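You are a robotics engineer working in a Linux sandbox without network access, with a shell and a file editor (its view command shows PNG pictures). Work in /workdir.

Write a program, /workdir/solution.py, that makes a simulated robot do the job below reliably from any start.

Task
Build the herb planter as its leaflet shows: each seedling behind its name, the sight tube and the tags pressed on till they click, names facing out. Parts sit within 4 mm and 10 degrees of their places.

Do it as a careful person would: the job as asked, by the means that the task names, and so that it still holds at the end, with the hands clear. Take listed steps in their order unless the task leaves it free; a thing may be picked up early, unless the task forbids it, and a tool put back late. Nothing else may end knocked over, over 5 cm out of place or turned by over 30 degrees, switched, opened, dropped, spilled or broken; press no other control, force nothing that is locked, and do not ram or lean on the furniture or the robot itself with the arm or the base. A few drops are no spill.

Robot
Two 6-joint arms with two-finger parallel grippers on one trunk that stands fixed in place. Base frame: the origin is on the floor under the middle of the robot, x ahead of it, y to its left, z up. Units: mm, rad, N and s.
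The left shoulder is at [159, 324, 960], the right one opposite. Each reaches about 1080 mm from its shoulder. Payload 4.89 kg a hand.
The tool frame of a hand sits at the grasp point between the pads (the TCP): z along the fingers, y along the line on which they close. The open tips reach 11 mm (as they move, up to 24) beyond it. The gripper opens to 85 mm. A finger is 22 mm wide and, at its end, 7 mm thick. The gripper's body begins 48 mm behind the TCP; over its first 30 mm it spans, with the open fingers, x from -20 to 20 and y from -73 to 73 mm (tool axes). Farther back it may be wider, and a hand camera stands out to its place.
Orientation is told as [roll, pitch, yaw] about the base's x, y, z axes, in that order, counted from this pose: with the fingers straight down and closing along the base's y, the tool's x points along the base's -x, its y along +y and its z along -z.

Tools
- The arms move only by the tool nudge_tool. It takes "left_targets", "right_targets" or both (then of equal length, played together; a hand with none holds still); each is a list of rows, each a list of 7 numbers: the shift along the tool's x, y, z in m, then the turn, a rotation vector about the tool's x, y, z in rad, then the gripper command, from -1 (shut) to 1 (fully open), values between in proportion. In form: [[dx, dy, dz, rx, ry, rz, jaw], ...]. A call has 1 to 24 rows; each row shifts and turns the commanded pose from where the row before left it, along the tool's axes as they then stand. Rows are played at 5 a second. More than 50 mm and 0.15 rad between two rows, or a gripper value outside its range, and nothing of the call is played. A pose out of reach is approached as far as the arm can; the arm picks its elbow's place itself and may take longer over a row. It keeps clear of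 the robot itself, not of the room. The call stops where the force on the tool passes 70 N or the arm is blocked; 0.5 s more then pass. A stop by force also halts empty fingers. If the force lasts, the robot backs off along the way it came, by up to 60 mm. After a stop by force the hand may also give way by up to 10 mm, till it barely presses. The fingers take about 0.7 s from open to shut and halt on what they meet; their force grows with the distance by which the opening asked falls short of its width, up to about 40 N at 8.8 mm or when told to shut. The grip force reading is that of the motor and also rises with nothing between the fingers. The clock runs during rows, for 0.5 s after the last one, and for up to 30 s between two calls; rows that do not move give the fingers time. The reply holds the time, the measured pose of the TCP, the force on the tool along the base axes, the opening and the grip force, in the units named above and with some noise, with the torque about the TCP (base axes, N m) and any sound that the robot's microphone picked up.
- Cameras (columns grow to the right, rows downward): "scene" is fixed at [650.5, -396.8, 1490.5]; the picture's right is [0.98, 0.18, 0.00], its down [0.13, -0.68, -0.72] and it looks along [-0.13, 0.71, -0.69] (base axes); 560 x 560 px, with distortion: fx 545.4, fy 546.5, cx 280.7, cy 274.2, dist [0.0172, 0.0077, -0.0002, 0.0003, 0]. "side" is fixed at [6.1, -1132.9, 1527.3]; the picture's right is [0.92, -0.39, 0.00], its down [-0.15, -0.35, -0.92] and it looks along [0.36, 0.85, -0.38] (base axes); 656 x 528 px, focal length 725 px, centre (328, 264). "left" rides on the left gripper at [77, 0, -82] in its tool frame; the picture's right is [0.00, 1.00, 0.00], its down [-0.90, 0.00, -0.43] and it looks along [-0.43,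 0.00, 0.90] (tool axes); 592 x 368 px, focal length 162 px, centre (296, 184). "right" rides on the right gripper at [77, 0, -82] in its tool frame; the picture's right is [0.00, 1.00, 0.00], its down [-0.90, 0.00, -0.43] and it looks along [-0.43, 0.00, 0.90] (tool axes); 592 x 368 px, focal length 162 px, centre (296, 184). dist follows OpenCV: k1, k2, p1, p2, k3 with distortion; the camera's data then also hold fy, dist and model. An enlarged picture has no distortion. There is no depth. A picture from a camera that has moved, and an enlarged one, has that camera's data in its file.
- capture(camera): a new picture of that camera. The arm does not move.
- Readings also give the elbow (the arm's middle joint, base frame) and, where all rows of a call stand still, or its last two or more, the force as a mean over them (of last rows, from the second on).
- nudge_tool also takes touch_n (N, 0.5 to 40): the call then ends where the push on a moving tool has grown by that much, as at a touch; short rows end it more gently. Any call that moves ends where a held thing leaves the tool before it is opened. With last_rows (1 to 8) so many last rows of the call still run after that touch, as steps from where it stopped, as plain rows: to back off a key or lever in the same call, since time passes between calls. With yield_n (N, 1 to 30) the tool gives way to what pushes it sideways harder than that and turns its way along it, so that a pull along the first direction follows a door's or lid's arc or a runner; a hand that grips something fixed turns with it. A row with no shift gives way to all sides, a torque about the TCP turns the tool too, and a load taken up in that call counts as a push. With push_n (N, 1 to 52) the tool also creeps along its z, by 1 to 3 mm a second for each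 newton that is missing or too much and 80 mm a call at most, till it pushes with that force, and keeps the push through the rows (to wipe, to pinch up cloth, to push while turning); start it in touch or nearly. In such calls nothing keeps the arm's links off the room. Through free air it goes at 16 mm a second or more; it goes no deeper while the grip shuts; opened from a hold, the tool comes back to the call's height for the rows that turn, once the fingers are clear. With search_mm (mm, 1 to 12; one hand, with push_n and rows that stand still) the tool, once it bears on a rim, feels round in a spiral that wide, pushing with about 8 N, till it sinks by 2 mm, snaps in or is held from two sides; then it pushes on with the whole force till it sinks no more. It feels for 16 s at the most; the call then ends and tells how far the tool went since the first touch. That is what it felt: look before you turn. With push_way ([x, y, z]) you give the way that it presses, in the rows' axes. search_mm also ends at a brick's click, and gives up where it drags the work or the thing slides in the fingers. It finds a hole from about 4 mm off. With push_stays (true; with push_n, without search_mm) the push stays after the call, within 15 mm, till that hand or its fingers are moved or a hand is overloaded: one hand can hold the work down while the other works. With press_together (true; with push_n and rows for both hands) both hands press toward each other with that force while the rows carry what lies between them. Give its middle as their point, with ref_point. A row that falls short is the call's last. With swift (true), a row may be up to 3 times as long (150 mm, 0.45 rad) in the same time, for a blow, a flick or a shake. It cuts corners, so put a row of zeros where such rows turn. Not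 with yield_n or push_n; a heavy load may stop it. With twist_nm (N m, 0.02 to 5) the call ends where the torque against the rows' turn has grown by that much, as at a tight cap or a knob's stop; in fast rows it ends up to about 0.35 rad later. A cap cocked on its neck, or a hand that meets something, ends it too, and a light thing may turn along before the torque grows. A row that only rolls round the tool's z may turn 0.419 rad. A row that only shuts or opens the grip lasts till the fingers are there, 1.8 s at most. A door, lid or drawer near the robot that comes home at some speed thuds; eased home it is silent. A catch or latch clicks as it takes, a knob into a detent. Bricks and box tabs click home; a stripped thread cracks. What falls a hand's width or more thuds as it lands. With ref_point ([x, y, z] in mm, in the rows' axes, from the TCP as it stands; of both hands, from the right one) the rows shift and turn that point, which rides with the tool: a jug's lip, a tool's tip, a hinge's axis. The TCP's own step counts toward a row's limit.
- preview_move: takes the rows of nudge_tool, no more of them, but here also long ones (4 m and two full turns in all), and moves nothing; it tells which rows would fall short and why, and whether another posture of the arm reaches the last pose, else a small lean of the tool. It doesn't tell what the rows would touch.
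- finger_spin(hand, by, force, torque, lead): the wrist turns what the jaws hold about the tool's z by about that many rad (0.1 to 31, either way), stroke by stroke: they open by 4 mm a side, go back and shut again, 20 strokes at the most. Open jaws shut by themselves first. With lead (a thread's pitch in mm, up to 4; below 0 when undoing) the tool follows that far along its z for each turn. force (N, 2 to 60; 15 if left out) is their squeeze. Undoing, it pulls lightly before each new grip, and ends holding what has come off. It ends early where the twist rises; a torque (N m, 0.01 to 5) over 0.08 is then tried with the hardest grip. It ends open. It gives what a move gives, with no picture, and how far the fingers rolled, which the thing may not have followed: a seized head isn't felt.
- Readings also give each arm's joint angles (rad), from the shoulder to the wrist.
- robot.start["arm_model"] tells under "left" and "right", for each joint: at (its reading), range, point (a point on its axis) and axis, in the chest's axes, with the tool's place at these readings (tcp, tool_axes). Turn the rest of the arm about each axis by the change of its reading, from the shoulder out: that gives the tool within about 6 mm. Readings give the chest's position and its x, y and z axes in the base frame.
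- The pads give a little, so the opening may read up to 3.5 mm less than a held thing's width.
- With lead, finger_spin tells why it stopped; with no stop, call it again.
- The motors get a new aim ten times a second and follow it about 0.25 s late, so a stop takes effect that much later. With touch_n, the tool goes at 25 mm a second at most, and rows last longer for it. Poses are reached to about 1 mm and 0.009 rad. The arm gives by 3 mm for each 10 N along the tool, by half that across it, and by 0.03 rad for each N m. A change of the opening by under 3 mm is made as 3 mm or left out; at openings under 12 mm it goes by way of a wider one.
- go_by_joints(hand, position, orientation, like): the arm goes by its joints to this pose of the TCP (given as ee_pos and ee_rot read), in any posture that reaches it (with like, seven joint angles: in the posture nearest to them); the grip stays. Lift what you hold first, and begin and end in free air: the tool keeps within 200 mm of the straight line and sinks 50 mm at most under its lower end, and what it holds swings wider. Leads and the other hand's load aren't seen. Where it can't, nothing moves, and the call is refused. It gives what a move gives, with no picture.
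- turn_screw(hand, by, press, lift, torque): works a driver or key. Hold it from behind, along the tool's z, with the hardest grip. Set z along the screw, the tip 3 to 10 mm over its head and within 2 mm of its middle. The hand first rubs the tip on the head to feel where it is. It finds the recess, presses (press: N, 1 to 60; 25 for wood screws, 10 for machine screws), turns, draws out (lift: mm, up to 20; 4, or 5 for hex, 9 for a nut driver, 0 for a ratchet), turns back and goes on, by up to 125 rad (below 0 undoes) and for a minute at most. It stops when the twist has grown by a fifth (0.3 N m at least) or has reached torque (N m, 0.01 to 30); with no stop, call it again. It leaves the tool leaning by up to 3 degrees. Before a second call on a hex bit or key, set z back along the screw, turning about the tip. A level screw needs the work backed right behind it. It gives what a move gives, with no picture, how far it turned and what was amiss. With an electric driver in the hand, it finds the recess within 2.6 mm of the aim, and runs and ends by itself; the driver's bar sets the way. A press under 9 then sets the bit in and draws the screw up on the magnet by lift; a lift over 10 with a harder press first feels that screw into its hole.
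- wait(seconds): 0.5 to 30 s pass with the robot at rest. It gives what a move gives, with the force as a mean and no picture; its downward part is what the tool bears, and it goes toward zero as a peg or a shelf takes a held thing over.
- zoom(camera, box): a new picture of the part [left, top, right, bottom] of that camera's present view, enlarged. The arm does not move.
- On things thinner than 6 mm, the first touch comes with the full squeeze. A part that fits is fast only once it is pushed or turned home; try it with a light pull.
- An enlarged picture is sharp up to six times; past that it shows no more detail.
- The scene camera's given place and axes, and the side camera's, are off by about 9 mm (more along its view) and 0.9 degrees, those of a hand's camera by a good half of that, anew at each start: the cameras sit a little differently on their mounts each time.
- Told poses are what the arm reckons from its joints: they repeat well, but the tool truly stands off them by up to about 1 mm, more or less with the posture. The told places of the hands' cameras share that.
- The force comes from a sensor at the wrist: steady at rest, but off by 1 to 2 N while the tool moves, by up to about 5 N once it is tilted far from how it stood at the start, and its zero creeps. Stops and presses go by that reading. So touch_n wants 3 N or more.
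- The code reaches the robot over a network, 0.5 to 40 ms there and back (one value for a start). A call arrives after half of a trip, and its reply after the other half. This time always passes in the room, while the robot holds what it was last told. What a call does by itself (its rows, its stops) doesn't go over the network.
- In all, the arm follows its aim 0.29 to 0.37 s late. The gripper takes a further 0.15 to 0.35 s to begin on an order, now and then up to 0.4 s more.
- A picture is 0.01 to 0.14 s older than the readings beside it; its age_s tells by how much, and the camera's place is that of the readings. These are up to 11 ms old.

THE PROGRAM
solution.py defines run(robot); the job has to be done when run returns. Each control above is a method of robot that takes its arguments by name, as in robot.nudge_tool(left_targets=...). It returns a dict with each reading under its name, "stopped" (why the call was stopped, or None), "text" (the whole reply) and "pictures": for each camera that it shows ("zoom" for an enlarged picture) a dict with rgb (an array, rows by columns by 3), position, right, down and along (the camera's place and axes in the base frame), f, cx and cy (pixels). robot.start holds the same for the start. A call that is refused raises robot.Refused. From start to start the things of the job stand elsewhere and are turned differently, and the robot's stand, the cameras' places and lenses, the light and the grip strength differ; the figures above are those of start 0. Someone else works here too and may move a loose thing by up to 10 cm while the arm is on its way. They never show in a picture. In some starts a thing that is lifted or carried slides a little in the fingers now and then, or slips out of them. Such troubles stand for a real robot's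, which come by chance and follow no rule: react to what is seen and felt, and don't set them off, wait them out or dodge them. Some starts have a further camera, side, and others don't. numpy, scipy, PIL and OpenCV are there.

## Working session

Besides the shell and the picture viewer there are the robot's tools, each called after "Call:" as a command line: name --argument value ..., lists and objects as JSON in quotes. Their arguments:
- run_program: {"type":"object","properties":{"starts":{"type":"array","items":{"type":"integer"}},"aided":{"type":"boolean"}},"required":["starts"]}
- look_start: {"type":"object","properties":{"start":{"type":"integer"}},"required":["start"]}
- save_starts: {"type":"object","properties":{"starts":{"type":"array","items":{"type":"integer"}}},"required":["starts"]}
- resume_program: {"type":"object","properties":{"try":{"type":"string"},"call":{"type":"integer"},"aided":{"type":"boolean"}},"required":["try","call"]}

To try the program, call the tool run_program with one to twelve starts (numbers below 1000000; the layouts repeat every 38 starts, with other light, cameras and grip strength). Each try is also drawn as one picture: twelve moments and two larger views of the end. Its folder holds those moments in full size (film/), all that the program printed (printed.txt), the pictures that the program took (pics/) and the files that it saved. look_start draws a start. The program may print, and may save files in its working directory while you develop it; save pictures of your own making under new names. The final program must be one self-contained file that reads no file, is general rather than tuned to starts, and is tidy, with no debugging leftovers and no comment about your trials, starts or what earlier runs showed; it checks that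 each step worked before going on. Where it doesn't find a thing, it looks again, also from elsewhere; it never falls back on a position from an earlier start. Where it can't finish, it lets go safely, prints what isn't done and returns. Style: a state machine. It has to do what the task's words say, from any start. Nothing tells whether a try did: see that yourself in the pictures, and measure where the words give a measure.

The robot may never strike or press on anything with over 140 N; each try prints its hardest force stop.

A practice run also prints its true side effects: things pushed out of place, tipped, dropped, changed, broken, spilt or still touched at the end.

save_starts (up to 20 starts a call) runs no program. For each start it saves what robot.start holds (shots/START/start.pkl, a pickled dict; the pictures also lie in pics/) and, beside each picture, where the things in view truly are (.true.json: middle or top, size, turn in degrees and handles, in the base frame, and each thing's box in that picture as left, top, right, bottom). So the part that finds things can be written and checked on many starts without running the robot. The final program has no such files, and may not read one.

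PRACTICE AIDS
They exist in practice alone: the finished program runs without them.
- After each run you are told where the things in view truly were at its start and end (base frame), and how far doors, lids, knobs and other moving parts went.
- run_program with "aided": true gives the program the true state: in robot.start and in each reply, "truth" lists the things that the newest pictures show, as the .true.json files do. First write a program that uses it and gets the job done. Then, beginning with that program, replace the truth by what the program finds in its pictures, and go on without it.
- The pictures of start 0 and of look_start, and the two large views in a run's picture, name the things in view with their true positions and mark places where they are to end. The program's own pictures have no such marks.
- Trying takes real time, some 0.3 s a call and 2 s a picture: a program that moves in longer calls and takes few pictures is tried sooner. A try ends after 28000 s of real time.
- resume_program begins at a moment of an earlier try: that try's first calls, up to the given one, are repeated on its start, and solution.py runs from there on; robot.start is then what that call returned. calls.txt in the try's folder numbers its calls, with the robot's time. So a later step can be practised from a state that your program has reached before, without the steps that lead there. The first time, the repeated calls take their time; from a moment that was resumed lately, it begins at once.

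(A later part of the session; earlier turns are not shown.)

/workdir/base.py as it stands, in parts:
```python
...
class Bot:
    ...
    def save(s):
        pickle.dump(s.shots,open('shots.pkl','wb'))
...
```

View /workdir/v/a.png

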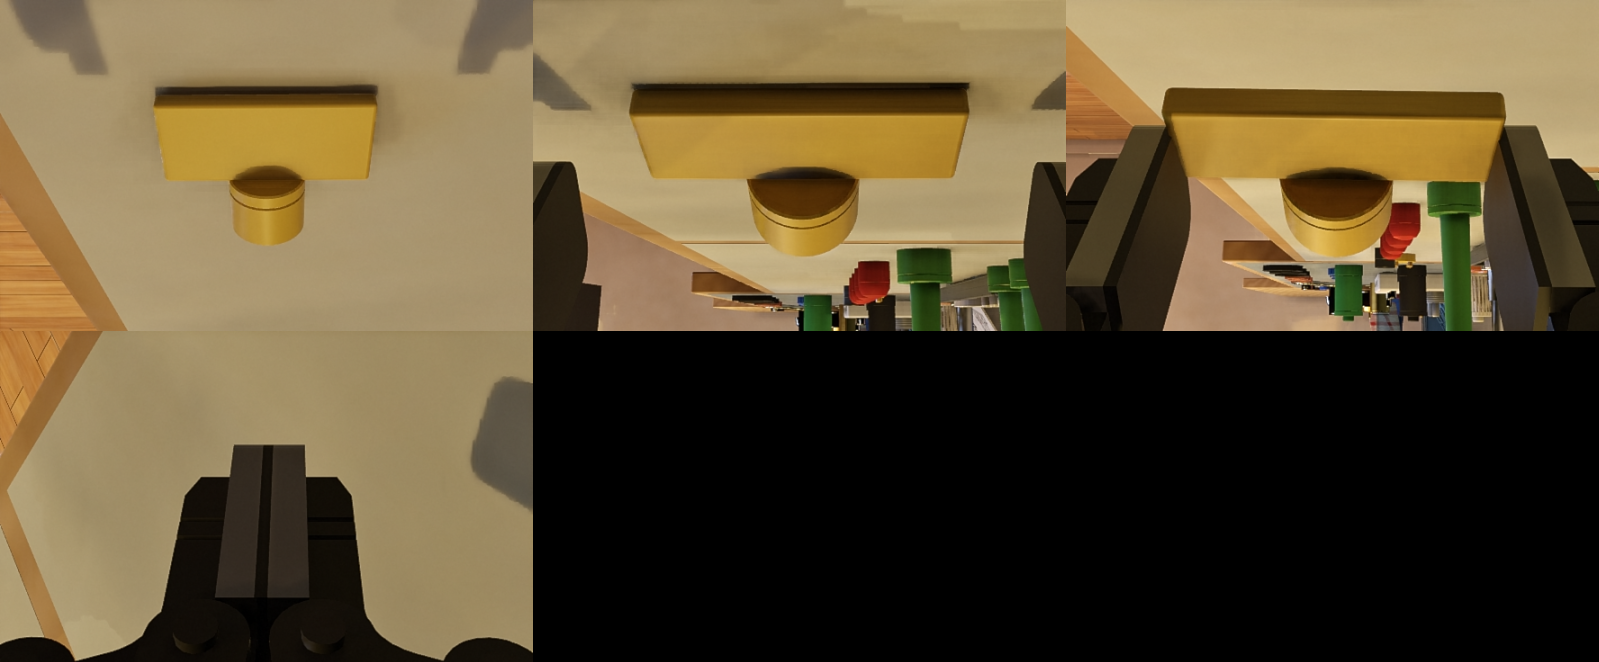

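```bash
cd /workdir && cat > meas039.py <<'E'
import numpy as np
from PIL import Image
# trough(x,y,yaw), deck, wicks, pots, basil, coriander, chive, float, purple, green, yellow (x,y,yaw), tube
D={151:((623,290,-89),(639,290),[(637,384),(638,318),(640,252)],[(640,252),(637,318),(636,384)],[(636,383),(637,318),(640,253)],(642,188),[(582,383,-89),(584,317,-89),(585,251,-89)],(641,188)),
152:((756,346,94),(739,346),[(737,383),(745,251),(741,318)],[(736,383),(741,317),(745,252)],[(744,252),(742,317),(736,383)],(732,447),[(800,255,94),(796,321,93),(792,387,93)],(732,448)),
153:((681,295,-90),(696,295),[(697,389),(697,257),(697,323)],[(697,322),(697,388),(697,257)],[(697,388),(696,323),(697,257)],(697,194),[(642,389,-90),(642,323,-90),(642,257,-90)],(696,193)),
154:((665,374,-88),(681,374),[(678,469),(683,337),(681,402)],[(680,402),(682,336),(677,469)],[(676,469),(681,403),(682,337)],(684,273),[(624,467,-88),(626,401,-88),(628,335,-88)],(685,272)),
155:((654,297,-89),(671,297),[(669,391),(672,259),(671,325)],[(672,259),(671,325),(669,390)],[(670,390),(671,324),(672,258)],(672,195),[(614,390,-89),(615,324,-88),(617,258,-89)],(672,195)),
156:((619,378,-90),(635,379),[(636,340),(635,406),(635,472)],[(635,341),(635,474),(635,407)],[(634,474),(635,407),(635,342)],(635,276),[(580,472,-90),(580,406,-90),(580,340,-90)],(635,277)),
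157:((626,384,-88),(642,384),[(641,412),(643,346),(639,478)],[(643,346),(639,478),(641,412)],[(640,478),(642,411),(643,346)],(645,283),[(585,477,-88),(587,411,-88),(589,345,-88)],(646,282)),
158:((757,317,-89),(774,316),[(774,279),(773,411),(773,345)],[(774,277),(773,343),(772,410)],[(773,410),(773,344),(775,276)],(774,215),[(717,410,-89),(718,344,-89),(719,278,-90)],(775,214)),
159:((673,305,-88),(689,305),[(686,399),(690,267),(689,333)],[(690,266),(686,399),(688,332)],[(685,398),(687,332),(690,266)],(692,204),[(631,397,-88),(634,331,-88),(636,265,-88)],(692,203)),
160:((680,295,-90),(696,295),[(697,324),(697,257),(697,389)],[(696,257),(697,390),(696,323)],[(696,391),(696,323),(697,257)],(696,194),[(642,389,-90),(642,323,-90),(642,257,-90)],(696,193))}
S=[-94,-28,38]
for s,(t,deck,w,p,h,fl,tags,tube) in D.items():
    a=np.radians(t[2]);R=np.array([[np.cos(a),np.sin(a)],[-np.sin(a),np.cos(a)]])
    L=lambda q:R@(np.array(q[:2],float)-t[:2])
    e=[np.linalg.norm(L(deck)-(0,16)),np.linalg.norm(L(fl)-(102,16)),np.linalg.norm(L(tube)-(102,16))]
    for grp in (w,p): e+=[np.linalg.norm(q-(x,16)) for q,x in zip(sorted(map(L,grp),key=lambda q:q[0]),S)]
    e+=[np.linalg.norm(L(q)-(x,16)) for q,x in zip(h,S)]+[np.linalg.norm(L(q)-(x,-39)) for q,x in zip(tags,S)]
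    print(s,'worst offset %.1f mm'%max(e),'worst tag turn',max(abs(q[2]-t[2]) for q in tags))
im=Image.new('RGB',(5*400,800))
for i,s in enumerate(D):
    im.paste(Image.open('runs/039_start%d/film.png'%s).crop((120,600,520,1000)),(i%5*400,i//5*400))
im.save('v/ends039.png')
E
python3 meas039.py; cmp solution.py runs/039_start160/solution.py && echo same; grep -n -i -E "open\(|import |truth|debug|trial|TODO|pickle|\.json|imwrite|savez|print\(" solution.py; awk 'length>120' solution.py; sed -n 1,25p solution.py; python3 -m pyflakes solution.py 2>&1 | head
```

```text
151 worst offset 1.9 mm worst tag turn 0
152 worst offset 2.7 mm worst tag turn 1
153 worst offset 1.0 mm worst tag turn 0
154 worst offset 1.8 mm worst tag turn 0
155 worst offset 2.1 mm worst tag turn 1
156 worst offset 2.2 mm worst tag turn 0
157 worst offset 1.8 mm worst tag turn 0
158 worst offset 3.5 mm worst tag turn 1
159 worst offset 1.8 mm worst tag turn 0
160 worst offset 2.0 mm worst tag turn 0
same
1:import copy
2:import functools
3:import itertools
5:import cv2
6:import numpy as np
7:from scipy import ndimage
8:from scipy.spatial.transform import Rotation
1696:        print(f"{self.arm.reading['time']:.0f} s: {text}")
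1701:    def todo(self):
1706:        return self.todo[0]
1904:                     for step in self.todo if family(step.kind) == family(kind)]
1907:        if self.todo and not (self.wanted or self.strays):
1944:        if not self.todo:
2236:        self.report("not done: " + ", ".join(step.kind for step in self.todo) if self.todo else "the planter is built")
import copy
import functools
import itertools

import cv2
import numpy as np
from scipy import ndimage
from scipy.spatial.transform import Rotation

# ------------------------------------------------------------------ geometry
# Lengths are in mm and angles in rad. A pose is a 4 x 4 matrix.

rad, inverse = np.radians, np.linalg.inv
UP = np.array([0.0, 0.0, 1.0])


def shift(x=0.0, y=0.0, z=0.0):
    pose = np.eye(4)
    pose[:3, 3] = x, y, z
    return pose


def spin(x=0.0, y=0.0, z=0.0):
    """The pose that turns by the rotation vector (x, y, z)."""
    pose = np.eye(4)
python3.13: No module named pyflakes
```

View /workdir/v/ends039.png

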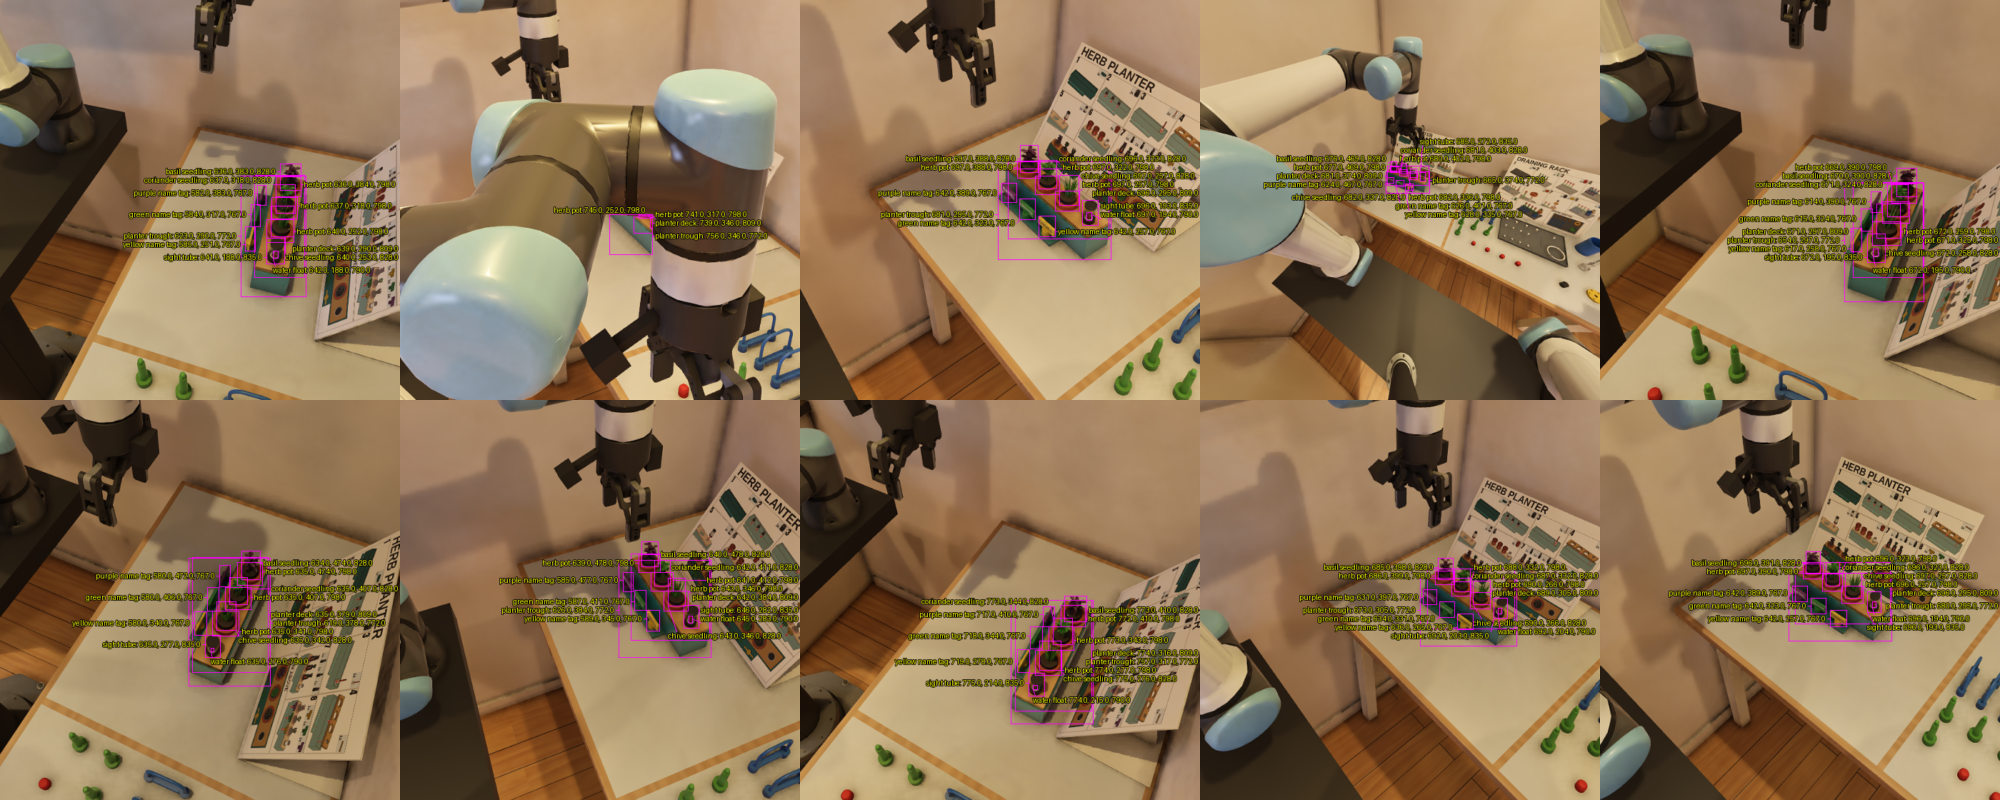

